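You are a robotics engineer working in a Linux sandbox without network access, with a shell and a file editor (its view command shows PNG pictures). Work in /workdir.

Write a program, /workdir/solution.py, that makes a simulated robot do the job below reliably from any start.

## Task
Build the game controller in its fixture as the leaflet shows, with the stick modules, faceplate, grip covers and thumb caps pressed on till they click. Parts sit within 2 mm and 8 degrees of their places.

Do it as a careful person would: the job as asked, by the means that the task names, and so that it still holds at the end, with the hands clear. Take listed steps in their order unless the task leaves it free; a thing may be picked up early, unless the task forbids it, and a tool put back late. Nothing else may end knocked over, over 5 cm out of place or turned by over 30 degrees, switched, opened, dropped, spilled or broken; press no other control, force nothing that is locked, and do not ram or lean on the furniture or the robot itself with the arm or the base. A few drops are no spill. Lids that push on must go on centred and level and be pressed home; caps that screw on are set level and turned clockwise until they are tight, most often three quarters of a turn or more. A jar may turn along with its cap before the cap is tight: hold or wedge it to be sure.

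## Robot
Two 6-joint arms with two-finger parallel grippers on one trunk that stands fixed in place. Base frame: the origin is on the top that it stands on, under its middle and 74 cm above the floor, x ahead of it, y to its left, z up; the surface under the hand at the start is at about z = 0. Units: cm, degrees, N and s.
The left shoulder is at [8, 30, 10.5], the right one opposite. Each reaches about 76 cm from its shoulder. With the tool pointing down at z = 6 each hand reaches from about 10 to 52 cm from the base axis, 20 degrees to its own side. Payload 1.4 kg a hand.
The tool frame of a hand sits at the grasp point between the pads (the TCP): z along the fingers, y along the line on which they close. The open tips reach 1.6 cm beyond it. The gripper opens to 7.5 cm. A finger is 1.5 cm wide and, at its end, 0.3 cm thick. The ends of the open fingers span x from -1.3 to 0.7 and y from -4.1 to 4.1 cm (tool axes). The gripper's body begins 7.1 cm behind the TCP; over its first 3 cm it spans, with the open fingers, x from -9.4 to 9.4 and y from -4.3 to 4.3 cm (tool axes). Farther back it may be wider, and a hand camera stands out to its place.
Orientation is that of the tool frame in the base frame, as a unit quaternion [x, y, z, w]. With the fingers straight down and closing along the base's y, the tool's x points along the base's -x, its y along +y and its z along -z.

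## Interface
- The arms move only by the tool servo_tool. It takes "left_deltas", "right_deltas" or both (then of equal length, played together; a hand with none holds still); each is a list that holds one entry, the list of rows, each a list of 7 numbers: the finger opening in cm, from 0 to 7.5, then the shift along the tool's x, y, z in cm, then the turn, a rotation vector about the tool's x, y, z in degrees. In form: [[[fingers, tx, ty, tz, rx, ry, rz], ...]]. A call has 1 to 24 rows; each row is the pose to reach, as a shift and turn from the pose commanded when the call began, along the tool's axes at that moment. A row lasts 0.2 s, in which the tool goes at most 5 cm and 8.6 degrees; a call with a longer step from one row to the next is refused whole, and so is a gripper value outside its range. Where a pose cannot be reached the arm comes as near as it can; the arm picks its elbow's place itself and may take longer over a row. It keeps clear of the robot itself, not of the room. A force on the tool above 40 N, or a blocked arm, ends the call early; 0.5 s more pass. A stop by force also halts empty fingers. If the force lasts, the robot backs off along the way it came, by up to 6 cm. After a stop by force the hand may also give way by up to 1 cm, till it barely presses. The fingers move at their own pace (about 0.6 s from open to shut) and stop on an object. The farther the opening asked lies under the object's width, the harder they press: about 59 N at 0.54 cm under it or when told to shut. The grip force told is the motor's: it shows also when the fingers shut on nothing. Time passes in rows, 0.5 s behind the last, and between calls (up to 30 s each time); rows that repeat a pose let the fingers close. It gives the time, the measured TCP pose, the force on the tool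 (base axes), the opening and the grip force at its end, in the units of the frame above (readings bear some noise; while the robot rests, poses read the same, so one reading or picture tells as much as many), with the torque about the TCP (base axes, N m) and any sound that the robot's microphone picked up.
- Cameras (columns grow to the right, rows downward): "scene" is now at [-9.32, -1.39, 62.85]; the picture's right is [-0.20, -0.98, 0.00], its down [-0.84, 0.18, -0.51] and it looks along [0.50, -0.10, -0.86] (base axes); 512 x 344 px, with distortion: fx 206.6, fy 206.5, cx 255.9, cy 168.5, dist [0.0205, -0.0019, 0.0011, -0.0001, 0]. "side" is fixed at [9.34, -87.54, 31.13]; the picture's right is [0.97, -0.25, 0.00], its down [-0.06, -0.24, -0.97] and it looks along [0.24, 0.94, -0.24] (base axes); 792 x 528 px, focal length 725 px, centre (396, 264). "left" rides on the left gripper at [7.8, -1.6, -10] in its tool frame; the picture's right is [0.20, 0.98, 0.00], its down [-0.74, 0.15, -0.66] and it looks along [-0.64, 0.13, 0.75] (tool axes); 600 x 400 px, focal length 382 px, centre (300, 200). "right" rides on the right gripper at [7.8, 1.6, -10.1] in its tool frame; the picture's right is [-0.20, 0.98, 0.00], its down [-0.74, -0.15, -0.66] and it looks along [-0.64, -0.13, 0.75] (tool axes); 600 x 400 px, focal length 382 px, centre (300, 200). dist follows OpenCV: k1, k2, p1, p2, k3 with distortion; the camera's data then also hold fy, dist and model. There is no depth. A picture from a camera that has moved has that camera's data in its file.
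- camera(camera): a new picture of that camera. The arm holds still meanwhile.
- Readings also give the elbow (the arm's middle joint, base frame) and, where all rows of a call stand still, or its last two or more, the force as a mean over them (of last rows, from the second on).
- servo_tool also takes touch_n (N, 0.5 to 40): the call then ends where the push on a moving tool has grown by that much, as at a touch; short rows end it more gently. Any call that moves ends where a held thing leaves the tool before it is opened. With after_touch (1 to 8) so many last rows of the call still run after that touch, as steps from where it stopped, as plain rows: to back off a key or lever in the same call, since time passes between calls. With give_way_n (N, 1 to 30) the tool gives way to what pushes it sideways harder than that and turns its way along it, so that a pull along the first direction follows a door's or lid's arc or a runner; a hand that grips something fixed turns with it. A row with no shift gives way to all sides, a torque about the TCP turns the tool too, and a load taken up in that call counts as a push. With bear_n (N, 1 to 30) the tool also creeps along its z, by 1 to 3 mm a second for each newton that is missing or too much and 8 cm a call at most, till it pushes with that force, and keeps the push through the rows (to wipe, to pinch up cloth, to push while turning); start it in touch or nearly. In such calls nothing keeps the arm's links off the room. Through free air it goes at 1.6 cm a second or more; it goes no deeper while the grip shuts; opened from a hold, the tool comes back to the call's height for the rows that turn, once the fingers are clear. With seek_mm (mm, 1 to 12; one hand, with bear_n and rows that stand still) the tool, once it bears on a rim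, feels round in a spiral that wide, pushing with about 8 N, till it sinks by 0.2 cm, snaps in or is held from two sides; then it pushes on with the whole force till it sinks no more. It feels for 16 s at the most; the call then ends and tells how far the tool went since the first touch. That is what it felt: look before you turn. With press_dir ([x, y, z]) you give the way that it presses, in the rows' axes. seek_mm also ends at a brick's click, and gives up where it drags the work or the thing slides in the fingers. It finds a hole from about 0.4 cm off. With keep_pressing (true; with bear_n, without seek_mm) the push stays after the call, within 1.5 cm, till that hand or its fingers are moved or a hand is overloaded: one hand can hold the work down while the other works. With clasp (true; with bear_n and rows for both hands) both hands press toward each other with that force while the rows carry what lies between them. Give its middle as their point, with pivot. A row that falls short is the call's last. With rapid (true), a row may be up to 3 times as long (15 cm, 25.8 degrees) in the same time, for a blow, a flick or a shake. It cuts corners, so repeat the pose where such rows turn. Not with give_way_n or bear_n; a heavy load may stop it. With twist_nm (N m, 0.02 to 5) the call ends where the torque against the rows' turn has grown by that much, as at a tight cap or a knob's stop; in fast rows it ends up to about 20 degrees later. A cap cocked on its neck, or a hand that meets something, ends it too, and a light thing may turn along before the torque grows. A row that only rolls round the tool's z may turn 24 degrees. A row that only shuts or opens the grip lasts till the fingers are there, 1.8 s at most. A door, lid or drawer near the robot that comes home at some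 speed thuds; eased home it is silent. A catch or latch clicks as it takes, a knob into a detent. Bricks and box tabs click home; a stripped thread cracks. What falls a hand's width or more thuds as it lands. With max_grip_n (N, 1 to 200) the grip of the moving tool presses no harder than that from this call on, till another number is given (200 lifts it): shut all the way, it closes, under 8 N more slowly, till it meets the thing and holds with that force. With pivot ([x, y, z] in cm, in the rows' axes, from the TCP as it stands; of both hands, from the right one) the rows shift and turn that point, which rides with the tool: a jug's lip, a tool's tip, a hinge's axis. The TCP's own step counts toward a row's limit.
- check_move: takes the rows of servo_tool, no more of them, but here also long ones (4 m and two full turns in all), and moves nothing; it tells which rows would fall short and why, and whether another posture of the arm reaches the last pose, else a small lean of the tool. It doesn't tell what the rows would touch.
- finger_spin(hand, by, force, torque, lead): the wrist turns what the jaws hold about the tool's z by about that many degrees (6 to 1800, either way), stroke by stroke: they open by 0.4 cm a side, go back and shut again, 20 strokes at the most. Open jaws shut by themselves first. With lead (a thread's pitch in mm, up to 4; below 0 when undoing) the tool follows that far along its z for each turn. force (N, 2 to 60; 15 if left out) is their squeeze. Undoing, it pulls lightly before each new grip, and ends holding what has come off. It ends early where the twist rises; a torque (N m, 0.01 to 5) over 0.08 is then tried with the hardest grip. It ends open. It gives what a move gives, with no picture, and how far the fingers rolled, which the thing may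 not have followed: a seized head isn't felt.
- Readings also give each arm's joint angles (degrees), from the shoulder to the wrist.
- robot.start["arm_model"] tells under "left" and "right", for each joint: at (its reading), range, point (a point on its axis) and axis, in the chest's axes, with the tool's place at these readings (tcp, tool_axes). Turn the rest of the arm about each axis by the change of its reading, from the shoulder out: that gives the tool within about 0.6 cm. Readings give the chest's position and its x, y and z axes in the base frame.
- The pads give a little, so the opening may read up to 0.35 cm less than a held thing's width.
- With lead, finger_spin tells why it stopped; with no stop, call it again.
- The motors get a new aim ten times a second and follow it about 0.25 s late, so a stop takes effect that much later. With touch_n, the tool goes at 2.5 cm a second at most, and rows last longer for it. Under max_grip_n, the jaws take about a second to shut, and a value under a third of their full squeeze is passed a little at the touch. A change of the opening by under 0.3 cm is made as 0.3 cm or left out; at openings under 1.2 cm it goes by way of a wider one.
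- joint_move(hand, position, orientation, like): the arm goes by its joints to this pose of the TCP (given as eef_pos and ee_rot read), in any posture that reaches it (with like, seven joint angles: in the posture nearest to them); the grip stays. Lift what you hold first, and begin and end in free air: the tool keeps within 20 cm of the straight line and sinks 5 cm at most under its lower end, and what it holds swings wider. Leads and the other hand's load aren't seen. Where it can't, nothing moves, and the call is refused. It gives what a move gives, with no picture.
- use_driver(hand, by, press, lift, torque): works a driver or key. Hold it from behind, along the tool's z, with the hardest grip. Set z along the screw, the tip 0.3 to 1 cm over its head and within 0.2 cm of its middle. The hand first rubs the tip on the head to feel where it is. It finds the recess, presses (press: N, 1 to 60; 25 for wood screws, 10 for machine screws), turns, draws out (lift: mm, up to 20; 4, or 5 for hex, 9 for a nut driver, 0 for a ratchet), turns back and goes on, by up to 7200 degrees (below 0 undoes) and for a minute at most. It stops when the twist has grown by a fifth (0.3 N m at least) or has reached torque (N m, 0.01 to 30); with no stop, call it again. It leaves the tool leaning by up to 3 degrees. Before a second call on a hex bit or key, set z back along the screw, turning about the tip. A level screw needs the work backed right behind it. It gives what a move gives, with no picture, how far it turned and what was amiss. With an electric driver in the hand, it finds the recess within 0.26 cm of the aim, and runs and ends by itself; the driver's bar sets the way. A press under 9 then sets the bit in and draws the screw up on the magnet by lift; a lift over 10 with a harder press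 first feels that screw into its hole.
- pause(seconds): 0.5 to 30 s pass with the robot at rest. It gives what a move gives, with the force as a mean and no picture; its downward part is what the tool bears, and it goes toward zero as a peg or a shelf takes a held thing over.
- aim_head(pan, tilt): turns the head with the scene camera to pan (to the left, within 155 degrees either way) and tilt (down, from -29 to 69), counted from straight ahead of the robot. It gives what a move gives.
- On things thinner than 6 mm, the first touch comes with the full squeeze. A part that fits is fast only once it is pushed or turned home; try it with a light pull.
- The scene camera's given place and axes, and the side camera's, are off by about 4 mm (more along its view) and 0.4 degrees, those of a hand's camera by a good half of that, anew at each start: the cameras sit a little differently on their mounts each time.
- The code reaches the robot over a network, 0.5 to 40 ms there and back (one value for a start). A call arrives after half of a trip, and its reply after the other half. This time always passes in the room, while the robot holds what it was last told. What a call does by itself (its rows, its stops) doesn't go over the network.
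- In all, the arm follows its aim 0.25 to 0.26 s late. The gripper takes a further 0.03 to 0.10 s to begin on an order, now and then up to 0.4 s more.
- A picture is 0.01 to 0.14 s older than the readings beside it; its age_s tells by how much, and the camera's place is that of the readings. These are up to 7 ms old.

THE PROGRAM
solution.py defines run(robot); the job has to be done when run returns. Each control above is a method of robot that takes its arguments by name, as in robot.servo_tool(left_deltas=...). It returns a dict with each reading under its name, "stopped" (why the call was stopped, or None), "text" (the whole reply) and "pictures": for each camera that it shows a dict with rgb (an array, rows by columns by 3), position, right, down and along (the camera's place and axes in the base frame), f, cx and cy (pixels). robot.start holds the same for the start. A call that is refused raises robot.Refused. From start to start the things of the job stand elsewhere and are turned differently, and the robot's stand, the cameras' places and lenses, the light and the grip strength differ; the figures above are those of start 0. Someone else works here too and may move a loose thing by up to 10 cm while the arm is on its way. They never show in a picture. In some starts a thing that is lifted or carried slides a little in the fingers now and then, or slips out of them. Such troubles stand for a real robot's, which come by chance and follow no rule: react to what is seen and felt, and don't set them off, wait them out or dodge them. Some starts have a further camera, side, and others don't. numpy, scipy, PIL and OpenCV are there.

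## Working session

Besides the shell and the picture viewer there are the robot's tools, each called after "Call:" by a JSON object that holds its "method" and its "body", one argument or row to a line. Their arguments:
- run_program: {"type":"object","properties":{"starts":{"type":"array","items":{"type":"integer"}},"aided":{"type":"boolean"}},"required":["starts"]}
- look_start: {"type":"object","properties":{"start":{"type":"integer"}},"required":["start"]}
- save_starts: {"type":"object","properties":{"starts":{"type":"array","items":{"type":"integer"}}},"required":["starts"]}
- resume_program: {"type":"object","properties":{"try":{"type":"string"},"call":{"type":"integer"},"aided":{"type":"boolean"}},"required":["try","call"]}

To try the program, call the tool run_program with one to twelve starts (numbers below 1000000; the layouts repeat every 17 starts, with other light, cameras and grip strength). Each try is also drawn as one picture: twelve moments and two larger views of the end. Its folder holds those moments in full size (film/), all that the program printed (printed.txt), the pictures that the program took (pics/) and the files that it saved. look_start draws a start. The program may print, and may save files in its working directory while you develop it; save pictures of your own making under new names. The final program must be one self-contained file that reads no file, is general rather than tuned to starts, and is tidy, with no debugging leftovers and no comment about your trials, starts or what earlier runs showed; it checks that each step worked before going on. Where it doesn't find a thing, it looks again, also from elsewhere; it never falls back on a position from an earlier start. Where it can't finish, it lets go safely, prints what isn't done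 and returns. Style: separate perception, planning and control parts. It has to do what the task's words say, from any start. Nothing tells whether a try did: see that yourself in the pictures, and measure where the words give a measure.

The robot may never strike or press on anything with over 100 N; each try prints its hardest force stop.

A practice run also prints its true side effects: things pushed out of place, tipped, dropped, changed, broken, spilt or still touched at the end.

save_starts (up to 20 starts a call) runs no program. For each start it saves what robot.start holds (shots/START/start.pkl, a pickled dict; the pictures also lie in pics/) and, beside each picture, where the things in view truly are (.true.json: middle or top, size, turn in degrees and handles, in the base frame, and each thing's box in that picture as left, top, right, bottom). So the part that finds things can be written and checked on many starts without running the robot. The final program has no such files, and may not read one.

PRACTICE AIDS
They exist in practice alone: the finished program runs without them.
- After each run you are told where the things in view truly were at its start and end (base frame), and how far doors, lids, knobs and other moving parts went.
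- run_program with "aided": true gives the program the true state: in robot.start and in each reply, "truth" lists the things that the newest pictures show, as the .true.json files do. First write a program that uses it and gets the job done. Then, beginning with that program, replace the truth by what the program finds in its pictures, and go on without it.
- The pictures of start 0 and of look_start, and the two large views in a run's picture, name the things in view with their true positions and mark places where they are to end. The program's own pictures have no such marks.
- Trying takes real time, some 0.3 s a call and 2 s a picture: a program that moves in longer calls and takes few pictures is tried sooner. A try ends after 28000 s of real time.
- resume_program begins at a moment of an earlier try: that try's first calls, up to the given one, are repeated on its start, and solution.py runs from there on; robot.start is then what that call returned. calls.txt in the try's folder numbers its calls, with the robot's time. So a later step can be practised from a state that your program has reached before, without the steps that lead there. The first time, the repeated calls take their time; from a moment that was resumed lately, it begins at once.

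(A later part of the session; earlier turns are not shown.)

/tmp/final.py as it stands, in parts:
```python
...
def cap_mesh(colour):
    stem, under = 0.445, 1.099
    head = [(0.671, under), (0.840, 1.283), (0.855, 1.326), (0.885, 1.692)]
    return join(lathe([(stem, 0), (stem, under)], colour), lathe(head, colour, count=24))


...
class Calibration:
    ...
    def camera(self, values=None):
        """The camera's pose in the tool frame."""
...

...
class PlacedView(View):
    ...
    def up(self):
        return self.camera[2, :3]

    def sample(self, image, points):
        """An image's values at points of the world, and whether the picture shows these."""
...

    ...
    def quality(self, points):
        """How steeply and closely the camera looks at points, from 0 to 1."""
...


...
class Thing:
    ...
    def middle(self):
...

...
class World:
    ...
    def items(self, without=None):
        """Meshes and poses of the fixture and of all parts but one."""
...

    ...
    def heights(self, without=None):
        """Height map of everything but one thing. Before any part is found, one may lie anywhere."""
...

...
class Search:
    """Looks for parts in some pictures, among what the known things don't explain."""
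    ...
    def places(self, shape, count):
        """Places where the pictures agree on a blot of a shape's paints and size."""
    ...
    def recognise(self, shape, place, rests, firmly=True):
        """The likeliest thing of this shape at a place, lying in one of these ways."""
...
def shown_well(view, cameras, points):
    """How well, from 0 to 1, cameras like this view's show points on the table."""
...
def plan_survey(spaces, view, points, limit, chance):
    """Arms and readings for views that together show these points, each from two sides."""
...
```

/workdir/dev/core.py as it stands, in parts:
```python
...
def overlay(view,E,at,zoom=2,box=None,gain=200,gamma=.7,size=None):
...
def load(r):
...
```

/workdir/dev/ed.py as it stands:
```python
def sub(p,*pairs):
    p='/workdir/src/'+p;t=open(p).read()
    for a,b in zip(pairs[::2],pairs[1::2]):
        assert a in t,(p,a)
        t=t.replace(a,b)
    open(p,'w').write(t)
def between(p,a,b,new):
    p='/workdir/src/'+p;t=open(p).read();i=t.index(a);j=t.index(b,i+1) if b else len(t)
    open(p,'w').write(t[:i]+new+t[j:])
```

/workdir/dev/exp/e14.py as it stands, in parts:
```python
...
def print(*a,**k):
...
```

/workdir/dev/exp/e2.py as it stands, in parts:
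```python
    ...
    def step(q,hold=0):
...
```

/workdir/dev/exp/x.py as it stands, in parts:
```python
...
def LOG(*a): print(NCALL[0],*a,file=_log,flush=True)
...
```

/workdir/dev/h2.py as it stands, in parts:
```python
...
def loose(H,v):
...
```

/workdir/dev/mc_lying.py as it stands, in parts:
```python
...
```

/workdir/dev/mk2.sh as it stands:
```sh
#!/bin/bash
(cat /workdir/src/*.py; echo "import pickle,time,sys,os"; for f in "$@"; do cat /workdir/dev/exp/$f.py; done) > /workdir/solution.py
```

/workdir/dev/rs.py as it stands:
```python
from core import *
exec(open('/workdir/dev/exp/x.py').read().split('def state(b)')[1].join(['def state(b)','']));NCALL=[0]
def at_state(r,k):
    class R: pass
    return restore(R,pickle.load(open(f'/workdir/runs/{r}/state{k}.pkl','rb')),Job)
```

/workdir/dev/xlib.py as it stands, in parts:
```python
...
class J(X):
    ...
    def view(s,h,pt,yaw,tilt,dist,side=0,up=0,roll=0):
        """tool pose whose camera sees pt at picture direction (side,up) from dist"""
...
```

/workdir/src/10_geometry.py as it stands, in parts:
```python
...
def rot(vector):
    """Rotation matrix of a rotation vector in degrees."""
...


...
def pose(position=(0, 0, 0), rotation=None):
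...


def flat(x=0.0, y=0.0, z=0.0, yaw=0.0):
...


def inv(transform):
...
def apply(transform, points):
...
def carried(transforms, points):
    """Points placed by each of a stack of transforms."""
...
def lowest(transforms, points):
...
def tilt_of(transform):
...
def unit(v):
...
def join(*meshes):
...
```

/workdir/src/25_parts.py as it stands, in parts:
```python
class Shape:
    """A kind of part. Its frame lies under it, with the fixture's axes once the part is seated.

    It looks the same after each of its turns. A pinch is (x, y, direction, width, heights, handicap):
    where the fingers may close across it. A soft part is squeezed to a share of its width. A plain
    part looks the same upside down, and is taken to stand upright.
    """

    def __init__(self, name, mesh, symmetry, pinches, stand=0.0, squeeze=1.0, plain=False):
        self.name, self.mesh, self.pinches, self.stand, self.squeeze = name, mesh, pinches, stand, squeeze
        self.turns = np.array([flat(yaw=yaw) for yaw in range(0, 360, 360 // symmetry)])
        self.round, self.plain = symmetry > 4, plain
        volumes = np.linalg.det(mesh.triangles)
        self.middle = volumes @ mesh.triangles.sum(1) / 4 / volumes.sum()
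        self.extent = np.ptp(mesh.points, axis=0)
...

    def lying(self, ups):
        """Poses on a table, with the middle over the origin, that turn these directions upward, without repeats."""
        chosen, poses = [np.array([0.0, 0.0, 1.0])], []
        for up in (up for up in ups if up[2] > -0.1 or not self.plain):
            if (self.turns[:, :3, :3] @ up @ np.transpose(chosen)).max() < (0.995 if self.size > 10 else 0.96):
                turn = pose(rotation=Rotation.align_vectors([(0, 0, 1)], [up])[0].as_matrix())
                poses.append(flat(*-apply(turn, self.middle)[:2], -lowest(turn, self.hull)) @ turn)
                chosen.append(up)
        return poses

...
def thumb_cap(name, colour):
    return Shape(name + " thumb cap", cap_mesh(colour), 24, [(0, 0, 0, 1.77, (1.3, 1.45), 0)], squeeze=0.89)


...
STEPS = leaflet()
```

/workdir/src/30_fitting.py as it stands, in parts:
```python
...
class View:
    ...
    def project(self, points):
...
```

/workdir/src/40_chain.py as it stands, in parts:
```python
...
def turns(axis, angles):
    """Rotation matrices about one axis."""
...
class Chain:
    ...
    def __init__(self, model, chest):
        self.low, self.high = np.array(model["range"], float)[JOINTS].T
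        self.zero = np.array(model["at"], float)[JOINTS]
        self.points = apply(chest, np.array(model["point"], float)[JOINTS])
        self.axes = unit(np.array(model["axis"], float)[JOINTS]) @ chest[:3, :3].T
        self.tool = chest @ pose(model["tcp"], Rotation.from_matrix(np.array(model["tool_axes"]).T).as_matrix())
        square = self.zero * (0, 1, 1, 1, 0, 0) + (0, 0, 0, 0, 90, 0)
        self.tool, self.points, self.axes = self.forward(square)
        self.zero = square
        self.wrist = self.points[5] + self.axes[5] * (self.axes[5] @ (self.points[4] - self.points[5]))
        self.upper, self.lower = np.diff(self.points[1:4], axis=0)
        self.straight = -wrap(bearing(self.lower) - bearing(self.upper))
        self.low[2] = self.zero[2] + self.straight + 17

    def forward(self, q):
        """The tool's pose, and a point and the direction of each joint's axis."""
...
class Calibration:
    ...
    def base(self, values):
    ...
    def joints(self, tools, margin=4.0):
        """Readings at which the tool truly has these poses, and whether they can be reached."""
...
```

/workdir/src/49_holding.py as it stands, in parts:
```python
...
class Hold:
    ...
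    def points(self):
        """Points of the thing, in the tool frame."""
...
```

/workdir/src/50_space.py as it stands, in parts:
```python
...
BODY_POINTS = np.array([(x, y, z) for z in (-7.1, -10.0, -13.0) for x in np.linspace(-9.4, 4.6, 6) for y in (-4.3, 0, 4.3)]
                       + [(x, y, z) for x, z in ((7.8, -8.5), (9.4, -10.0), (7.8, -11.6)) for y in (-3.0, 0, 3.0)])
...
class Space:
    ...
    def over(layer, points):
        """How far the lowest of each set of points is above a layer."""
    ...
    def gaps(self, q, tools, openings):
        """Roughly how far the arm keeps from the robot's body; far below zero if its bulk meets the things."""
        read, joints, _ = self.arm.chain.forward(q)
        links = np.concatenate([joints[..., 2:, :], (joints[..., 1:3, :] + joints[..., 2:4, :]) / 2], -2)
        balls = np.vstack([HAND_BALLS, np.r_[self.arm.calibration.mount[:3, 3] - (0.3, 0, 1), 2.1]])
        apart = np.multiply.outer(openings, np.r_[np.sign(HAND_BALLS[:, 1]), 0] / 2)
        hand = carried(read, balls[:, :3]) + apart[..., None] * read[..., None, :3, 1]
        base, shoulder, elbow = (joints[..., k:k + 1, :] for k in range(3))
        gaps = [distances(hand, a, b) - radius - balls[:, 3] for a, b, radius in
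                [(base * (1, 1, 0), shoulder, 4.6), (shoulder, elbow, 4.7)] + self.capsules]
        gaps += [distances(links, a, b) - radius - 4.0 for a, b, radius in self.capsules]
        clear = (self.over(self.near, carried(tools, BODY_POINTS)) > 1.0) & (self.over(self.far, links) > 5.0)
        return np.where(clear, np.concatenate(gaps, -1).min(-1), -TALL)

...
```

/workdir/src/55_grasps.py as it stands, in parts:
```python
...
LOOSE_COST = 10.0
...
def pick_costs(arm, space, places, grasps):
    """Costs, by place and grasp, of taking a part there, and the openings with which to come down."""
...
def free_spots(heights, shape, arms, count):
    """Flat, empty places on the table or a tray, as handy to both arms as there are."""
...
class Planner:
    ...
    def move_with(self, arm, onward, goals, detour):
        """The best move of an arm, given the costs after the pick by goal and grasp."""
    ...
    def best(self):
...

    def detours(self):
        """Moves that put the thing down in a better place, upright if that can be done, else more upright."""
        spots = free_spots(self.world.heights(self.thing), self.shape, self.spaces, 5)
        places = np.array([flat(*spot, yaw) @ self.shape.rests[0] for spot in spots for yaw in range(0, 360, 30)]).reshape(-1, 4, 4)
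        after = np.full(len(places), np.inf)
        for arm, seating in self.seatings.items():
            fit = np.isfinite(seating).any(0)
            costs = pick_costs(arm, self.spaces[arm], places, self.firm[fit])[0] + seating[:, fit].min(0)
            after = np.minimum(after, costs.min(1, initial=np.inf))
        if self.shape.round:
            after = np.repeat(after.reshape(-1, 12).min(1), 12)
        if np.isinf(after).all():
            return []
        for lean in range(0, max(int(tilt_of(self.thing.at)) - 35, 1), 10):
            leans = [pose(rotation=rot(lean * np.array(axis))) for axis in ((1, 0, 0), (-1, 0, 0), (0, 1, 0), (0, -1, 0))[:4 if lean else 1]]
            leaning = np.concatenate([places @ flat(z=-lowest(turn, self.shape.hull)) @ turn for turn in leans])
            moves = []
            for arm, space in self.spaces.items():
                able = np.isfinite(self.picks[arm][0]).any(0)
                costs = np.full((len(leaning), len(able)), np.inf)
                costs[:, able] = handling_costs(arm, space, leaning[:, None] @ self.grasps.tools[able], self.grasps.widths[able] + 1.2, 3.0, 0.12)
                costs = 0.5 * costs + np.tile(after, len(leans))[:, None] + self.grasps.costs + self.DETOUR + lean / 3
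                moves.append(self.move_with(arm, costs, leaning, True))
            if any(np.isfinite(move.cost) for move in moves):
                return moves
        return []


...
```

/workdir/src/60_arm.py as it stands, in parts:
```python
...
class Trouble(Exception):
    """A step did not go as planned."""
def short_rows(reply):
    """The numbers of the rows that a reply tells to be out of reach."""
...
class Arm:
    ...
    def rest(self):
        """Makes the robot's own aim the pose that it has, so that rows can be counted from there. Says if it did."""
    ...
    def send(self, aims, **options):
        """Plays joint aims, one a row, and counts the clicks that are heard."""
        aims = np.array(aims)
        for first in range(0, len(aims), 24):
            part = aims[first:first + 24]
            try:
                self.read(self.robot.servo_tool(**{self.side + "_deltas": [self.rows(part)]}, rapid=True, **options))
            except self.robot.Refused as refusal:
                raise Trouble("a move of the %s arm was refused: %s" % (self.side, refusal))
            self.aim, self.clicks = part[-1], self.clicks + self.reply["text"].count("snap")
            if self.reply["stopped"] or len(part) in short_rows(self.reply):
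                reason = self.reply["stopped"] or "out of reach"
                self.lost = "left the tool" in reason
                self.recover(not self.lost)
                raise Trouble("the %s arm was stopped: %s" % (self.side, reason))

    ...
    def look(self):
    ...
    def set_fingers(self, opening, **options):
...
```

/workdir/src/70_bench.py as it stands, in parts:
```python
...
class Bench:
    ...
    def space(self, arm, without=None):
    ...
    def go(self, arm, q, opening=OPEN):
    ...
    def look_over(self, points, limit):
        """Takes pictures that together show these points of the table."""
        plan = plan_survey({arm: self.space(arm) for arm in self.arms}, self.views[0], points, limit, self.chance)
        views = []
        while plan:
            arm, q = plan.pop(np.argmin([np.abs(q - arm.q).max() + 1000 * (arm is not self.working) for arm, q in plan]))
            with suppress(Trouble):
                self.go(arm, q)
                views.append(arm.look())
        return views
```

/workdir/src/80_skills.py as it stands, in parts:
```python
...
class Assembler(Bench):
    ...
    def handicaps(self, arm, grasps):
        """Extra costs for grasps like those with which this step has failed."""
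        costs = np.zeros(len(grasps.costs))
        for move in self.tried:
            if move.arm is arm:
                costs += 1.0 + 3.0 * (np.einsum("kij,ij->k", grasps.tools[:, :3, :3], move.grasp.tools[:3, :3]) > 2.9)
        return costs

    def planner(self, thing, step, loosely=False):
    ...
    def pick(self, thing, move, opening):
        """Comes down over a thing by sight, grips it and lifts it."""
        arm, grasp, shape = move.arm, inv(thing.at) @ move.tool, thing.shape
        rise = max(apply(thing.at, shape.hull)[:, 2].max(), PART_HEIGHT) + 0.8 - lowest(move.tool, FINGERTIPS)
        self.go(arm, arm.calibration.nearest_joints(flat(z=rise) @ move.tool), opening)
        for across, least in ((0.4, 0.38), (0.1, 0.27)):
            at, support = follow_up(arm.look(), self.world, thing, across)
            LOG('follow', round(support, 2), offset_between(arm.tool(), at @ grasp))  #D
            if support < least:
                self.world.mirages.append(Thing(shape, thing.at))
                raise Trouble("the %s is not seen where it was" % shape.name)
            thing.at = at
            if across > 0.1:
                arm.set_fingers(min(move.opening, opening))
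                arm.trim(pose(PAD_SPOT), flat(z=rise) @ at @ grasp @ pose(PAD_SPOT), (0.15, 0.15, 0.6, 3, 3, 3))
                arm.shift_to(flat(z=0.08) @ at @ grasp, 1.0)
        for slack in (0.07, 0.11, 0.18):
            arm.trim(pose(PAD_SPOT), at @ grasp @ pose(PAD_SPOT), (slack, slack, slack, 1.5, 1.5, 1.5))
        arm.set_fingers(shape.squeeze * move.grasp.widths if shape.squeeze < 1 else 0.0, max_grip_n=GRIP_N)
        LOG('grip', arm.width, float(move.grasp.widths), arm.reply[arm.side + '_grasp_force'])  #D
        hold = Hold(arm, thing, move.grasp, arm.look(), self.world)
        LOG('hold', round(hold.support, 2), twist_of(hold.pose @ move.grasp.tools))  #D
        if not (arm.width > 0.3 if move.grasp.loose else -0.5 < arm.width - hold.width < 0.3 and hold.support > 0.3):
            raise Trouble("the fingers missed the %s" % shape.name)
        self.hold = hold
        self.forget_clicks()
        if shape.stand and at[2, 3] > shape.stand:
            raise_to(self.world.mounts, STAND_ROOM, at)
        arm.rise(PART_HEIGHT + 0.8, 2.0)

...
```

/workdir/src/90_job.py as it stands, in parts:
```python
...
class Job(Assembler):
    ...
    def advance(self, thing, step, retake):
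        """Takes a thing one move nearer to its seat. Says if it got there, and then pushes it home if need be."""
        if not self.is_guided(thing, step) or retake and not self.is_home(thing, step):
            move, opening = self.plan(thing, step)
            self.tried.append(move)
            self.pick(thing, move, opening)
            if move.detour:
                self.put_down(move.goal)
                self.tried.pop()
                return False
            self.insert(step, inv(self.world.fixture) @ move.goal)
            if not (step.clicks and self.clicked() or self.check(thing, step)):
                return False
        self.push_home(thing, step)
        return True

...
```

View /workdir/dev/v/s.png

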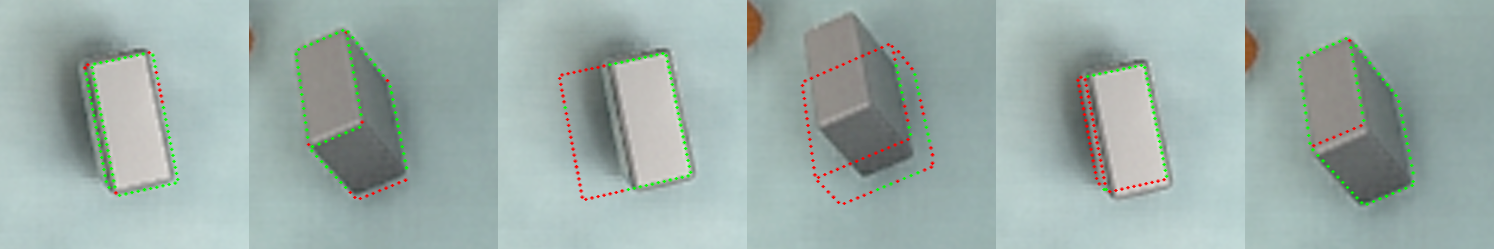

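```bash
cd /workdir/dev; cat > _b.py <<'E'
from rs import *
from multiprocessing import Pool
def job(r):
    out=[]
    b=at_state(r,0);b.tried=[];w=b.world
    for k,st in enumerate(STEPS):
        th=next((t for t in w.loose if t.shape is st.shape),None)
        if th is None: out.append(np.nan);continue
        m=b.planner(th,st).best();out.append(np.inf if m is None else m.cost)
        w.loose.remove(th);th.at=w.fixture@st.seat;w.seated.append(th)
    return r+' '+' '.join('%4.1f'%c for c in out)
if __name__=='__main__':
    R=[os.path.basename(d) for d in sorted(glob.glob('/workdir/runs/027*')+glob.glob('/workdir/runs/040*')+glob.glob('/workdir/runs/037*')) if os.path.exists(d+'/state0.pkl')]
    with Pool(2) as p:
        for o in p.imap(job,R): print(o,flush=True)
E
cp _b.py plans.py; rm _b.py; time python3 plans.py > /tmp/plans0.txt; cat /tmp/plans0.txt
cat > /tmp/e.py <<'E'
from ed import *
sub('25_parts.py','''    part looks the same upside down, and is taken to stand upright.
''','''    part looks the same upside down, and is taken to stand neither so nor on end.
''','''        for up in (up for up in ups if up[2] > -0.1 or not self.plain):
            if (self.turns[:, :3, :3] @ up @ np.transpose(chosen)).max() < (0.995 if self.size > 10 else 0.96):
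''','''        for up in ups:
            unlikely = self.plain and (up[2] < -0.1 or up[2] < 0.1 and self.middle_height(up) > self.middle[2] + 0.05)
            if not unlikely and (self.turns[:, :3, :3] @ up @ np.transpose(chosen)).max() < (0.995 if self.size > 10 else 0.96):
''','''    def lying(self, ups):
''','''    def middle_height(self, up):
        """How high the middle is over a table when a direction of the part points up."""
        return ((self.middle - self.hull) @ up).max()

    def tipping_angle(self, axis):
        """How far the part can lean about an axis and still fall back onto its base."""
        return np.argmax(np.diff([self.middle_height(rot(angle * axis)[2]) for angle in range(91)]) < 0)

    def lying(self, ups):
''')
sub('55_grasps.py','''            leans = [pose(rotation=rot(lean * np.array(axis))) for axis in ((1, 0, 0), (-1, 0, 0), (0, 1, 0), (0, -1, 0))[:4 if lean else 1]]
            leaning = np.concatenate([places @ flat(z=-lowest(turn, self.shape.hull)) @ turn for turn in leans])
''','''            axes = np.array([(1, 0, 0), (-1, 0, 0), (0, 1, 0), (0, -1, 0)])[:4 if lean else 1]
            leans = [pose(rotation=rot(lean * axis)) for axis in axes]
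            leaning = np.concatenate([places @ flat(z=-lowest(turn, self.shape.hull)) @ turn for turn in leans])
            onward = np.concatenate([after + lean / 3 + 2 * LOOSE_COST * (lean > self.shape.tipping_angle(axis) - 6) for axis in axes])
''','''                costs = 0.5 * costs + np.tile(after, len(leans))[:, None] + self.grasps.costs + self.DETOUR + lean / 3
                moves.append(self.move_with(arm, costs, leaning, True))
''','''                moves.append(self.move_with(arm, 0.5 * costs + onward[:, None] + self.grasps.costs + self.DETOUR, leaning, True))
''')
sub('90_job.py','''                self.tried.pop()
''','')
sub('80_skills.py','"""Extra costs for grasps like those with which this step has failed."""','"""Extra costs for grasps like those already tried in this step."""',
'''            raise Trouble("the fingers missed the %s" % shape.name)
''','''            arm.set_fingers(move.opening)
            raise Trouble("the fingers missed the %s" % shape.name)
''')
sub('50_space.py','''        read, joints, _ = self.arm.chain.forward(q)
        links = np.concatenate([joints[..., 2:, :], (joints[..., 1:3, :] + joints[..., 2:4, :]) / 2], -2)
''','''        read, joints, axes = self.arm.chain.forward(q)
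        motor = joints[..., 4:5, :] + 2.0 * self.arm.chain.motor_side * axes[..., 4:5, :]
        links = np.concatenate([joints[..., 2:, :], (joints[..., 1:3, :] + joints[..., 2:4, :]) / 2, motor], -2)
''','''        clear = (self.over(self.near, carried(tools, BODY_POINTS)) > 1.0) & (self.over(self.far, links) > 5.0)
''','''        true_links = links + (tools - read)[..., None, :3, 3]
        clear = (self.over(self.near, carried(tools, BODY_POINTS)) > 1.0) & (self.over(self.far, true_links) > 5.0)
''')
sub('40_chain.py','''        self.upper, self.lower''','''        self.motor_side = np.sign((self.points[4] - self.wrist) @ self.axes[4])
        self.upper, self.lower''')
sub('60_arm.py','''        """Plays joint aims, one a row, and counts the clicks that are heard."""''','''        """Plays joint aims, one a row, and counts the clicks that are heard. The last aim may be just out of reach."""''',
'''            if self.reply["stopped"] or len(part) in short_rows(self.reply):
                reason''','''            if self.reply["stopped"] or short_rows(self.reply):
                if not self.reply["stopped"] and np.abs(aims[-1] - self.q).max() < 3 and self.rest():
                    return
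                reason''')
E
PYTHONPATH=. python3 /tmp/e.py;  python3 plans.py > /tmp/plans1.txt; diff /tmp/plans0.txt /tmp/plans1.txt
```

```text
027_start43  5.0  1.9  5.1  4.5  7.6  1.6  2.1  0.6  0.8  2.3  2.0  1.5  3.1  3.0  3.5  9.3  2.7  0.8  0.0
027_start44  1.9  7.7  5.1  6.8  6.6  4.4  7.1  2.1  8.2  5.3  0.4  1.5  1.6  2.4  2.4  2.0  1.9  0.2  0.0
027_start45  5.8  5.0  3.2  6.3  4.7  1.6  0.6  4.6  9.5  2.0  1.8  1.5  1.5  1.9  7.3  4.1  0.4  0.8  0.2
027_start46  1.9  7.2  8.1  3.4  6.4  4.3  2.3  0.3  6.2  1.8  0.4  4.2  1.5  1.9  2.4  2.0  2.2  1.0  0.9
027_start47  1.9  nan  3.7  1.5  6.2  1.6  0.6  4.6  8.6  2.9  1.3  5.9  3.3  1.5  2.8  4.1  5.1  0.0  0.0
027_start49  1.9  4.1  3.7  0.8  1.2  1.6  0.3  0.3  1.0  0.8  2.0  2.3  1.9  1.5  2.4  2.5  0.2  0.0  0.0
027_start50  3.0  7.8  8.1  3.4  3.5  5.9  3.1  0.6  5.1  1.8  0.4  1.5  1.5  1.9  2.4  7.2 11.4  0.7  0.0
027_start57  5.6  4.1  3.2  2.2  6.1  1.6  3.4  2.1  0.8  6.9  2.0  1.5  1.5  1.5  2.8 11.0  5.1  4.1  0.0
027_start65  7.2  4.8  3.2  6.0  5.2  4.7  0.6  2.8  5.8  1.1  2.8  1.5  1.5  2.2  4.4  2.5  1.2  0.4  3.7
027_start68  5.6  5.0  3.7  8.6  9.3  3.5  3.3  2.1  5.2  3.8  0.4  1.5  1.5  1.9  2.4  2.0  0.4  0.0  0.0
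037_start102  2.4  4.3  3.7  8.7  9.0  3.5  3.4  2.1  5.2  3.8  0.4  1.5  1.5  1.9  2.4  2.0  0.4  0.0  0.0
037_start69  3.1  6.0  5.6  0.8  5.5  8.5  4.9  1.0  2.8  0.8  0.4  1.5  1.5  2.4  2.4  3.4  0.4  0.0  0.0
037_start70  4.1  6.0  3.2  2.4  9.0  8.4 15.7  9.6  3.2  1.1  0.4  1.5  1.5  1.9  2.4  2.0  1.7  0.0  0.0
037_start71  4.5  4.1  3.2  0.8  3.2  1.6  0.9  3.2  2.8  2.8  0.6  1.5  4.8  1.5  2.5  7.6  1.0  0.0  1.8
037_start78  1.9  8.6  5.1  6.8  6.6  4.4  6.1  2.1  9.3  5.5  0.4  1.5  1.7  2.4  2.4  2.0  1.9 11.5  0.0
037_start84  4.1  3.9  8.1  6.9  4.8  5.9  2.9  0.6  4.0  1.7  0.4  1.5  1.5  1.9  2.4  7.2 11.0  0.4  0.0
040_start101  4.1  4.6  7.3  6.9  4.8  5.9  2.8  0.6  4.0  1.6  0.4  1.5  1.5  1.9  2.4  6.7 11.5  nan  0.0
040_start75  6.2  6.0  7.4  3.2  4.8  8.4  0.3  1.5  8.5  0.8  0.4  1.5  1.5  1.9  2.4  6.4 12.9  0.0  0.8
040_start76  3.8  4.6  7.7  3.7  6.4  1.6  9.7  2.4  2.1  2.8  2.0  1.5  2.1  1.9  9.5  2.5  0.2  0.0  0.0
040_start79  5.8  5.1  3.2  4.2  2.7  1.6  0.6  4.6 10.1  2.0  1.8  1.5  1.5  1.9  7.1  4.1  0.4  0.8  0.0
040_start87  4.1  4.9  3.2  6.5  2.5  8.4 15.7  9.6  3.2  1.0  0.4  1.5  1.5  1.9  2.4  2.0  2.2  0.0  0.0
040_start90  1.9  6.5  8.1  8.1  4.8 10.9  0.6  2.1  5.8  1.2  2.5  1.5  1.5  1.9  2.4  3.4  0.4  0.0  0.0
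4c4
< 027_start46  1.9  7.2  8.1  3.4  6.4  4.3  2.3  0.3  6.2  1.8  0.4  4.2  1.5  1.9  2.4  2.0  2.2  1.0  0.9
---
> 027_start46  1.9  9.0  8.1  3.4  6.4  4.3  2.3  0.6  6.2  1.8  0.4  4.2  1.5  1.9  2.4  2.0  2.2  1.0  0.9
6c6
< 027_start49  1.9  4.1  3.7  0.8  1.2  1.6  0.3  0.3  1.0  0.8  2.0  2.3  1.9  1.5  2.4  2.5  0.2  0.0  0.0
---
> 027_start49  1.9  4.1  5.1  0.8  1.2  1.6  0.3  0.3  1.0  0.8  2.0  2.3  1.9  1.5  2.4  2.5  0.2  0.0  0.0
8,9c8,9
< 027_start57  5.6  4.1  3.2  2.2  6.1  1.6  3.4  2.1  0.8  6.9  2.0  1.5  1.5  1.5  2.8 11.0  5.1  4.1  0.0
< 027_start65  7.2  4.8  3.2  6.0  5.2  4.7  0.6  2.8  5.8  1.1  2.8  1.5  1.5  2.2  4.4  2.5  1.2  0.4  3.7
---
> 027_start57  5.6  5.0  3.2  2.2  6.1  1.6  3.4  2.1  0.8  6.9  2.0  1.5  1.5  1.5  2.8 11.0  5.1  4.1  0.0
> 027_start65  7.2  4.8  3.2  6.0  5.2  4.7  0.6  3.8  5.8  1.4  2.8  1.5  1.5  2.2  4.4  2.5  1.2  0.4  3.7
12c12
< 037_start69  3.1  6.0  5.6  0.8  5.5  8.5  4.9  1.0  2.8  0.8  0.4  1.5  1.5  2.4  2.4  3.4  0.4  0.0  0.0
---
> 037_start69  3.1  6.0  5.6  0.8  5.5  8.5  4.9  2.2  2.8  0.8  0.4  1.5  1.5  2.4  2.4  3.4  0.4  0.0  0.0
14,17c14,17
< 037_start71  4.5  4.1  3.2  0.8  3.2  1.6  0.9  3.2  2.8  2.8  0.6  1.5  4.8  1.5  2.5  7.6  1.0  0.0  1.8
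< 037_start78  1.9  8.6  5.1  6.8  6.6  4.4  6.1  2.1  9.3  5.5  0.4  1.5  1.7  2.4  2.4  2.0  1.9 11.5  0.0
< 037_start84  4.1  3.9  8.1  6.9  4.8  5.9  2.9  0.6  4.0  1.7  0.4  1.5  1.5  1.9  2.4  7.2 11.0  0.4  0.0
< 040_start101  4.1  4.6  7.3  6.9  4.8  5.9  2.8  0.6  4.0  1.6  0.4  1.5  1.5  1.9  2.4  6.7 11.5  nan  0.0
---
> 037_start71  4.5  4.1  3.2  0.8  3.2  1.6  0.9  3.2  2.8  2.8  0.9  1.5  4.8  1.5  3.7  7.6  1.0  0.0  1.8
> 037_start78  1.9  8.6  5.1  6.8  6.6  4.4  6.1  2.1  9.3  5.5  0.4  1.5  1.7  2.4  2.4  2.0  2.0 11.5  0.0
> 037_start84  4.1  5.6  8.1  6.9  4.8  5.9  2.9  0.6  4.0  1.7  0.4  1.5  1.5  1.9  2.4  7.2 11.0  0.4  0.0
> 040_start101  4.1  6.3  7.3  6.9  4.8  5.9  2.8  0.6  4.0  1.6  0.4  1.5  1.5  1.9  2.4  6.7 11.5  nan  0.0
19c19
< 040_start76  3.8  4.6  7.7  3.7  6.4  1.6  9.7  2.4  2.1  2.8  2.0  1.5  2.1  1.9  9.5  2.5  0.2  0.0  0.0
---
> 040_start76  3.8  4.6  7.8  6.0  6.4  1.6  9.7  2.4  2.1  2.8  2.0  1.5  2.1  1.9  9.5  2.5  0.2  0.0  0.0
21,22c21,22
< 040_start87  4.1  4.9  3.2  6.5  2.5  8.4 15.7  9.6  3.2  1.0  0.4  1.5  1.5  1.9  2.4  2.0  2.2  0.0  0.0
< 040_start90  1.9  6.5  8.1  8.1  4.8 10.9  0.6  2.1  5.8  1.2  2.5  1.5  1.5  1.9  2.4  3.4  0.4  0.0  0.0
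---
> 040_start87  4.1  6.8  3.2  6.5  2.5  8.4 15.7  9.6  3.2  1.0  0.4  1.5  1.5  1.9  2.4  2.0  2.2  0.0  0.0
> 040_start90  1.9  6.5  8.1  8.1  4.8 10.9  0.6  2.6  5.8  1.2  2.5  1.5  1.5  1.9  2.4  3.4  0.4  0.0  0.0
real	1m7.540s
user	2m8.143s
sys	0m2.638s
```

```bash
cd /workdir/dev; time python3 mc_lying.py 0 2 3 6 8 11 15 16 17; grep -h "missing" /workdir/runs/0[2-4]*/log.txt | grep -v "\[\]" ; grep -h "missing" /workdir/runs/0[2-4]*/log.txt | wc -l
```

```text
rumble motor up=[ 0.  0. -1.] tilt 180 h=0.68: ['68/w1.60/100', '68/w1.60/100', '67/w1.60/100']
rumble motor up=[-1.  0.  0.] tilt 90 h=0.78: ['18/w1.60/20', '16/w1.60/10', '20/w1.60/0']
rumble motor up=[ 0. -1.  0.] tilt 90 h=0.80: ['20/w2.09/10', '23/w2.09/0', '21/w2.09/20']
rumble motor up=[0. 1. 0.] tilt 90 h=0.80: ['22/w2.09/10', '21/w2.09/10', '20/w2.09/10']
rumble motor up=[ 0.   -0.72  0.69] tilt 46 h=0.95: ['11/w2.09/0', '11/w2.09/0', '10/w2.09/seat']
rumble motor up=[0.   0.72 0.69] tilt 46 h=0.95: ['11/w2.09/0', '11/w2.09/0', '11/w2.09/0']
rumble motor up=[0.63 0.63 0.47] tilt 62 h=1.03: ['21/w-2.37/0', '21/w-2.37/0', '21/w-2.37/0']
rumble motor up=[ 0.63 -0.63  0.47] tilt 62 h=1.03: ['20/w-2.27/0', '22/w-2.27/0', '21/w-2.27/0']
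rumble motor up=[1. 0. 0.] tilt 90 h=1.30: ['18/w1.60/10', '18/w1.60/10', '17/w1.60/10']

shoulder button up=[-1.  0.  0.] tilt 90 h=0.63: ['23/w2.42/20', '23/w2.42/20', '30/w-2.51/10']
shoulder button up=[1. 0. 0.] tilt 90 h=0.69: ['21/w2.42/10', '20/w2.42/20', '20/w2.42/10']
orange stick module up=[ 0.94  0.   -0.33] tilt 110 h=0.92: ['27/w1.88/40', '26/w1.88/40', '28/w1.88/50']
orange stick module up=[-0.99  0.   -0.12] tilt 97 h=0.97: ['22/w1.88/30', '19/w1.88/20', '30/w-2.44/20']
orange stick module up=[ 0.    0.81 -0.58] tilt 126 h=1.03: ['40/w-2.20/50', '32/w1.58/50', '31/w1.58/50']
orange stick module up=[ 0.   -0.99 -0.16] tilt 99 h=1.05: ['21/w1.58/10', '21/w1.58/10', '21/w1.58/30']
orange stick module up=[-0.79  0.53 -0.3 ] tilt 108 h=1.07: ['34/w-3.00/40', '34/w-3.00/30', '35/w-3.00/30']
orange stick module up=[-0.79 -0.42 -0.45] tilt 117 h=1.12: ['34/w-2.68/40', '39/w-2.82/40', '37/w-2.68/50']
orange stick module up=[-0.66  0.31 -0.68] tilt 133 h=1.14: ['62/w-2.63/70', '42/w-2.85/50', '63/w-2.85/60']
orange stick module up=[-0.41 -0.78 -0.46] tilt 117 h=1.14: ['34/w-2.63/40', '39/w-2.38/40', '38/w-2.63/50']
orange stick module up=[ 0.41 -0.78 -0.46] tilt 117 h=1.17: ['37/w-2.92/40', '37/w-2.65/40', '38/w-2.65/50']
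orange stick module up=[ 0.  0. -1.] tilt 180 h=1.51: ['76/w-2.25/100', '74/w-2.25/100', '75/w-2.62/100']
left grip cover up=[ 0.  0. -1.] tilt 180 h=0.98: ['66/w3.75/90', '66/w3.75/90', '70/w3.20/90']
left grip cover up=[ 0.3   0.96 -0.  ] tilt 90 h=1.43: ['22/w3.75/10', '23/w3.75/20', '21/w3.75/10']
left grip cover up=[-0.04 -1.    0.  ] tilt 90 h=1.54: ['19/w3.75/0', '17/w3.75/0', '17/w3.75/20']
left grip cover up=[-1.  0.  0.] tilt 90 h=1.65: ['21/w3.20/10', '19/w3.20/10', '17/w3.20/seat']
left grip cover up=[ 0.74 -0.67  0.  ] tilt 90 h=1.99: ['27/w-4.10/10', '28/w-3.95/10', '27/w-3.95/10']
left grip cover up=[ 0.98 -0.18  0.  ] tilt 90 h=2.08: ['30/w-3.43/10', '20/w3.20/10', '17/w3.20/0']
yellow face button up=[-0.92  0.38 -0.  ] tilt 90 h=0.53: ['42/w1.07/30', '19/w1.07/seat', '18/w1.07/10']
centre button up=[-1.  0.  0.] tilt 90 h=0.42: ['44/w1.74/30', '28/w-1.87/10', '31/w-1.87/10']
direction pad up=[ 0.  0. -1.] tilt 180 h=0.62: ['70/w0.87/90', '70/w0.87/90', '70/w0.87/90']
direction pad up=[-0.87  0.    0.49] tilt 61 h=1.02: ['11/w2.54/0', '8/w2.54/seat', '10/w2.54/0']
direction pad up=[-0.66 -0.66  0.37] tilt 68 h=1.05: ['21/w-2.46/0', '21/w-2.51/0', '27/w-2.53/0']
orange thumb cap up=[ 0.  0. -1.] tilt 180 h=0.57: ['73/w1.77/130', '73/w1.77/130', '73/w1.77/130']
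orange thumb cap up=[-0.95 -0.12  0.29] tilt 73 h=0.75: ['11/w1.77/seat', '8/w1.77/seat', '8/w1.77/seat']
106 missing ['rumble motor', 'centre button']
148 missing ['purple thumb cap']
262 missing ['rumble motor', 'direction pad']
160 missing ['shoulder button']
149 missing ['rumble motor']
173 missing ['rumble motor']
162 missing ['orange thumb cap']
42
real	1m12.086s
user	1m54.831s
sys	0m4.859s
```

```bash
cd /workdir/dev; cat > _b.py <<'E'
from rs import *
b=load('040_start101');w=at_state('040_start101',0).world
p=np.array([18.3,-23.2,.9]);ims=[]
for v in b.V:
    ok=v.sample(v.rgb,p[None])[1][0]
    if ok:
        c=v.project(apply(inv(v.camera),p));print(v.quality(p),v.camera[:3,3]);ims.append(overlay(v,[],[],box=(c[0]-50,c[1]-50,c[0]+50,c[1]+50),size=300)[:299,:299])
print(len(b.V))
cv2.imwrite('v/s.png',np.hstack(ims))
cap=STEPS[17].shape
S=Search(w,b.V);print(S.places(cap,7));t=S.recognise(cap,p,cap.rests[:1]);print(t.score,t.middle)
print([(t.shape.name,t.middle.round(1)) for t in w.loose])
E
python3 _b.py; rm _b.py
```

```text
17Traceback (most recent call last):
  File "/workdir/dev/_b.py", line 9, in <module>
    cv2.imwrite('v/s.png',np.hstack(ims))
                          ~~~~~~~~~^^^^^
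    return _nx.concatenate(arrs, 1, dtype=dtype, casting=casting)
           ~~~~~~~~~~~~~~~^^^^^^^^^^^^^^^^^^^^^^^^^^^^^^^^^^^^^^^
ValueError: need at least one array to concatenate
```

View /workdir/dev/v/s.png

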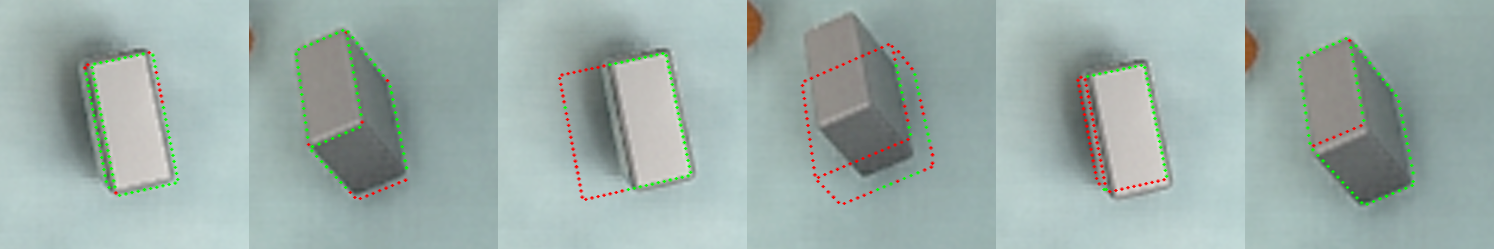

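```bash
cd /workdir/dev; cat > /tmp/e.py <<'E'
from ed import *
between('70_bench.py','''        """Takes pictures that together show these points of the table."""''','''        return views''','''        """Takes pictures that together show these points of the table, and then some more of those that they show poorly."""
        spaces, views = {arm: self.space(arm) for arm in self.arms}, []
        for count in (limit, limit // 3):
            plan = plan_survey(spaces, self.views[0], points, count, self.chance) if len(points) else []
            while plan:
                arm, q = plan.pop(np.argmin([np.abs(q - arm.q).max() + 1000 * (arm is not self.working) for arm, q in plan]))
                with suppress(Trouble):
                    self.go(arm, q)
                    views.append(arm.look())
            points = points[shown_well(self.views[0], np.reshape([view.camera for view in views], (-1, 4, 4)), points).sum(0) < 0.8]
            LOG('LOOKED', len(views), len(points))  #D
''')
sub('55_grasps.py','''        for lean in range(0, max(int(tilt_of(self.thing.at)) - 35, 1), 10):
            axes = np.array([(1, 0, 0), (-1, 0, 0), (0, 1, 0), (0, -1, 0)])[:4 if lean else 1]
            leans = [pose(rotation=rot(lean * axis)) for axis in axes]
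            leaning = np.concatenate([places @ flat(z=-lowest(turn, self.shape.hull)) @ turn for turn in leans])
            onward = np.concatenate([after + lean / 3 + 2 * LOOSE_COST * (lean > self.shape.tipping_angle(axis) - 6) for axis in axes])
            moves = []
''','''        tilt, axes = tilt_of(self.thing.at), np.array([(1, 0, 0), (-1, 0, 0), (0, 1, 0), (0, -1, 0)])
        for lean in range(0, max(int(tilt) - 35, 1), 10):
            leaning, onward, moves = [], [], []
            for axis in axes[:4 if lean else 1]:
                leaning.append(places @ self.shape.leaning(lean * axis))
                falls = lean > self.shape.tipping_angle(axis) - 6
                onward.append(lean / 3 + (self.raising_costs(places @ self.shape.leaning(90 * axis)) if falls else after))
            leaning, onward = np.concatenate(leaning), np.concatenate(onward)
''','''    def detours(self):
''','''    def raising_costs(self, places):
        """How awkward it would be to stand the thing up from each of these lying poses."""
        grasps = self.firm[self.firm.tools[:, 2, 2] < -0.1]
        costs = [pick_costs(arm, space, places, grasps)[0] + 30 * (1 + grasps.tools[:, 2, 2]) for arm, space in self.spaces.items()]
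        return np.min(costs, (0, 2), initial=50.0) + self.DETOUR

    def detours(self):
''')
sub('25_parts.py','''    def lying(self, ups):
''','''    def leaning(self, turn):
        """The pose on a table after a turn, given as a rotation vector."""
        return pose((0, 0, -(self.hull @ rot(turn)[2]).min()), rot(turn))

    def lying(self, ups):
''')
sub('55_grasps.py','''        tilt, axes = tilt_of(self.thing.at), np.array([(1, 0, 0), (-1, 0, 0), (0, 1, 0), (0, -1, 0)])
        for lean in range(0, max(int(tilt) - 35, 1), 10):
''','''        axes = np.array([(1, 0, 0), (-1, 0, 0), (0, 1, 0), (0, -1, 0)])
        for lean in range(0, max(int(tilt_of(self.thing.at)) - 35, 1), 10):
''')
E
PYTHONPATH=. python3 /tmp/e.py; tail -22 ../src/70_bench.py
cat > mc_loop.py <<'E'
from rs import *
from multiprocessing import Pool
def job(k):
    out=[]
    for run in ('037_start78','040_start101'):
      b=at_state(run,min(k,15));st=STEPS[k];th=next((t for t in b.world.loose if t.shape is st.shape),None)
      if th is None: continue
      spots=free_spots(b.world.heights(th),st.shape,b.arms,5)
      for i,r in enumerate(st.shape.rests[1:3]):
        for j,yaw in enumerate((10,70,130,190,250,310)):
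            th.at=flat(*spots[j%len(spots)],yaw)@r;b.tried=[];res=[];t0=time.time()
            for _ in range(6):
                m=b.planner(th,st).best()
                if (m is None or m.cost>20) and not st.shape.round:
                    m2=b.planner(th,st,True).best()
                    if m2 and (m is None or m2.cost<m.cost): m=m2
                if m is None: res.append('none');break
                b.tried.append(m)
                res.append('%s%.0f/%s'%(m.arm.side[0],m.cost,'%.0f'%tilt_of(m.goal) if m.detour else 'seat'))
                if not m.detour: break
                up=m.goal[2,:3];ax=unit(np.cross(up,(0,0,1.)));L=tilt_of(m.goal)
                if L<1 or L<st.shape.tipping_angle(ax)-1: res.append('up');break
                g=m.goal@pose(rotation=rot(ax*(90-L)));th.at=flat(z=-lowest(g,st.shape.hull))@g
            out.append(f'{st.shape.name} {tilt_of(r):.0f} {yaw}: {res} {time.time()-t0:.0f}s')
    return '\n'.join(out)
if __name__=='__main__':
    with Pool(2) as p:
        for o in p.imap(job,[int(a) for a in sys.argv[1:]]): print(o,flush=True)
E
time python3 mc_loop.py 11 15 3 17 16
```

```text
        if len(views) < 3:
            raise Trouble("the %s hand's camera did not find the fixture" % arm.side)
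        calibration.mount = measure_mount(views)
        calibration.solve()
        for view in views:
            view.place()
        calibration.table_tone = measure_table_tone(views, fixture)
        self.views += views

    def look_over(self, points, limit):
        """Takes pictures that together show these points of the table, and then some more of those that they show poorly."""
        spaces, views = {arm: self.space(arm) for arm in self.arms}, []
        for count in (limit, limit // 3):
            plan = plan_survey(spaces, self.views[0], points, count, self.chance) if len(points) else []
            while plan:
                arm, q = plan.pop(np.argmin([np.abs(q - arm.q).max() + 1000 * (arm is not self.working) for arm, q in plan]))
                with suppress(Trouble):
                    self.go(arm, q)
                    views.append(arm.look())
            points = points[shown_well(self.views[0], np.reshape([view.camera for view in views], (-1, 4, 4)), points).sum(0) < 0.8]
            LOG('LOOKED', len(views), len(points))  #D
        return views
yellow face button 90 10: ['r41/30', 'up'] 1s
yellow face button 90 70: ['l19/10', 'up'] 1s
yellow face button 90 130: ['l19/seat'] 1s
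yellow face button 90 190: ['r23/seat'] 1s
yellow face button 90 250: ['l18/10', 'up'] 1s
yellow face button 90 310: ['r19/seat'] 1s
yellow face button 90 10: ['r40/30', 'up'] 1s
yellow face button 90 70: ['l17/10', 'up'] 1s
yellow face button 90 130: ['l21/10', 'up'] 1s
yellow face button 90 190: ['r42/30', 'up'] 1s
yellow face button 90 250: ['r19/seat'] 1s
yellow face button 90 310: ['r19/seat'] 1s
centre button 90 10: ['l51/30', 'r31/10', 'up'] 4s
centre button 90 70: ['l30/10', 'up'] 2s
centre button 90 130: ['l29/10', 'up'] 2s
centre button 90 190: ['l30/20', 'up'] 2s
centre button 90 250: ['l29/20', 'up'] 2s
centre button 90 310: ['r28/20', 'up'] 2s
centre button 90 10: ['l28/20', 'up'] 2s
centre button 90 70: ['l30/10', 'up'] 2s
centre button 90 130: ['l30/10', 'up'] 2s
centre button 90 190: ['r31/20', 'up'] 2s
centre button 90 250: ['r29/10', 'up'] 2s
centre button 90 310: ['r30/20', 'up'] 2s
shoulder button 90 10: ['l23/20', 'up'] 2s
shoulder button 90 70: ['l29/10', 'up'] 2s
shoulder button 90 130: ['r26/20', 'up'] 2s
shoulder button 90 190: ['l23/20', 'up'] 2s
shoulder button 90 250: ['r30/20', 'up'] 2s
shoulder button 90 310: ['r23/20', 'up'] 2s
shoulder button 90 10: ['r44/40', 'l18/10', 'up'] 6s
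shoulder button 90 70: ['r26/0', 'up'] 2s
shoulder button 90 130: ['r19/10', 'up'] 1s
shoulder button 90 190: ['l20/20', 'up'] 2s
shoulder button 90 250: ['l20/10', 'up'] 1s
shoulder button 90 310: ['l22/0', 'up'] 1s
shoulder button 90 10: ['l23/20', 'up'] 2s
shoulder button 90 70: ['l29/10', 'up'] 2s
shoulder button 90 130: ['r26/20', 'up'] 2s
shoulder button 90 190: ['r31/20', 'up'] 2s
shoulder button 90 250: ['l25/20', 'up'] 2s
shoulder button 90 310: ['r23/20', 'up'] 2s
shoulder button 90 10: ['r45/40', 'l18/10', 'up'] 6s
shoulder button 90 70: ['r21/10', 'up'] 2s
shoulder button 90 130: ['r20/20', 'up'] 2s
shoulder button 90 190: ['r20/20', 'up'] 2s
shoulder button 90 250: ['l20/10', 'up'] 1s
shoulder button 90 310: ['l24/0', 'up'] 1s
orange thumb cap 180 10: ['r73/130', 'l13/seat'] 4s
orange thumb cap 180 70: ['r73/130', 'l13/seat'] 4s
orange thumb cap 180 130: ['r73/130', 'l13/seat'] 3s
orange thumb cap 180 190: ['r73/130', 'l13/seat'] 3s
orange thumb cap 180 250: ['r73/130', 'l13/seat'] 4s
orange thumb cap 180 310: ['r73/130', 'l13/seat'] 4s
orange thumb cap 73 10: ['l10/seat'] 0s
orange thumb cap 73 70: ['l8/seat'] 0s
orange thumb cap 73 130: ['l8/seat'] 0s
orange thumb cap 73 190: ['l9/seat'] 0s
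orange thumb cap 73 250: ['r8/seat'] 0s
orange thumb cap 73 310: ['r8/seat'] 0s
direction pad 180 10: ['l68/90', 'r19/0', 'up'] 5s
direction pad 180 70: ['l68/90', 'r19/0', 'up'] 5s
direction pad 180 130: ['l67/90', 'r17/10', 'up'] 5s
direction pad 180 190: ['l68/90', 'r19/0', 'up'] 5s
direction pad 180 250: ['l69/90', 'r19/0', 'up'] 5s
direction pad 180 310: ['l68/90', 'r19/0', 'up'] 5s
direction pad 61 10: ['l10/0', 'up'] 0s
direction pad 61 70: ['l10/0', 'up'] 0s
direction pad 61 130: ['l10/0', 'up'] 0s
direction pad 61 190: ['l10/0', 'up'] 0s
direction pad 61 250: ['r11/0', 'up'] 0s
direction pad 61 310: ['r8/seat'] 0s
direction pad 180 10: ['l68/90', 'r17/0', 'up'] 5s
direction pad 180 70: ['l68/90', 'r17/0', 'up'] 5s
direction pad 180 130: ['l67/90', 'r17/0', 'up'] 5s
direction pad 180 190: ['l68/90', 'r17/0', 'up'] 5s
direction pad 180 250: ['l68/90', 'r17/0', 'up'] 5s
direction pad 180 310: ['l67/90', 'r17/0', 'up'] 5s
direction pad 61 10: ['l8/0', 'up'] 0s
direction pad 61 70: ['l8/0', 'up'] 0s
direction pad 61 130: ['l8/0', 'up'] 0s
direction pad 61 190: ['l8/0', 'up'] 0s
direction pad 61 250: ['r9/0', 'up'] 0s
direction pad 61 310: ['r8/seat'] 0s
real	1m48.797s
user	2m43.240s
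sys	0m2.590s
```

```bash
cd /workdir/dev; cat > /tmp/e.py <<'E'
from ed import *
sub('25_parts.py','''    return Shape(name + " thumb cap", cap_mesh(colour), 24, [(0, 0, 0, 1.77, (1.3, 1.45), 0)], squeeze=0.89)''',
'''    pinches = [(0, 0, 0, 1.77, (1.3, 1.45), 0), (0, 0, 0, 0.89, (0.3, 0.55), 6)]
    return Shape(name + " thumb cap", cap_mesh(colour), 24, pinches, squeeze=0.89)''')
E
PYTHONPATH=. python3 /tmp/e.py; python3 mc_lying.py 17; python3 mc_loop.py 17; cat res.sh
```

```text
orange thumb cap up=[ 0.  0. -1.] tilt 180 h=0.57: ['72/w0.89/90', '72/w0.89/90', '72/w0.89/90']
orange thumb cap up=[-0.95 -0.12  0.29] tilt 73 h=0.75: ['11/w1.77/seat', '8/w1.77/seat', '8/w1.77/seat']
orange thumb cap 180 10: ['r78/90', 'l40/30', 'r14/seat'] 4s
orange thumb cap 180 70: ['r72/90', 'l13/seat'] 3s
orange thumb cap 180 130: ['r78/90', 'l40/30', 'r14/seat'] 4s
orange thumb cap 180 190: ['r78/90', 'l40/30', 'r14/seat'] 4s
orange thumb cap 180 250: ['l70/90', 'r13/seat'] 3s
orange thumb cap 180 310: ['r78/90', 'l40/30', 'r14/seat'] 4s
orange thumb cap 73 10: ['l10/seat'] 0s
orange thumb cap 73 70: ['l8/seat'] 0s
orange thumb cap 73 130: ['l8/seat'] 0s
orange thumb cap 73 190: ['l9/seat'] 0s
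orange thumb cap 73 250: ['r8/seat'] 0s
orange thumb cap 73 310: ['r8/seat'] 0s
#!/bin/bash
# usage: res.sh RUN K [N] [end] - dev build that resumes RUN at step K for N steps; prints the call
cd /workdir/dev; ./mk2.sh x e14
F="state$2.pkl"; [ -n "$4" ] && F="D.pkl"
sed -i "s/    #RESUME/    RESUME=('$1',$2)/; s/\[k0:\]:/[k0:k0+${3:-1}]:/; s/state{k0}.pkl','rb'/$F','rb'/" ../solution.py
python3 - <<P
import re,pickletools
import sys;sys.path.insert(0,'/workdir/dev')
import pickle
print('call',pickle.load(open('/workdir/runs/$1/$F','rb'))['call'])
P
```

```bash
cd /workdir/dev; ./res.sh 040_start101 15 4 end; tail -3 ../runs/040_start101/calls.txt
```

```text
call 1567
1565 1869.4 s check_move
1566 1873.2 s servo_tool
1567 1874.3 s servo_tool
```

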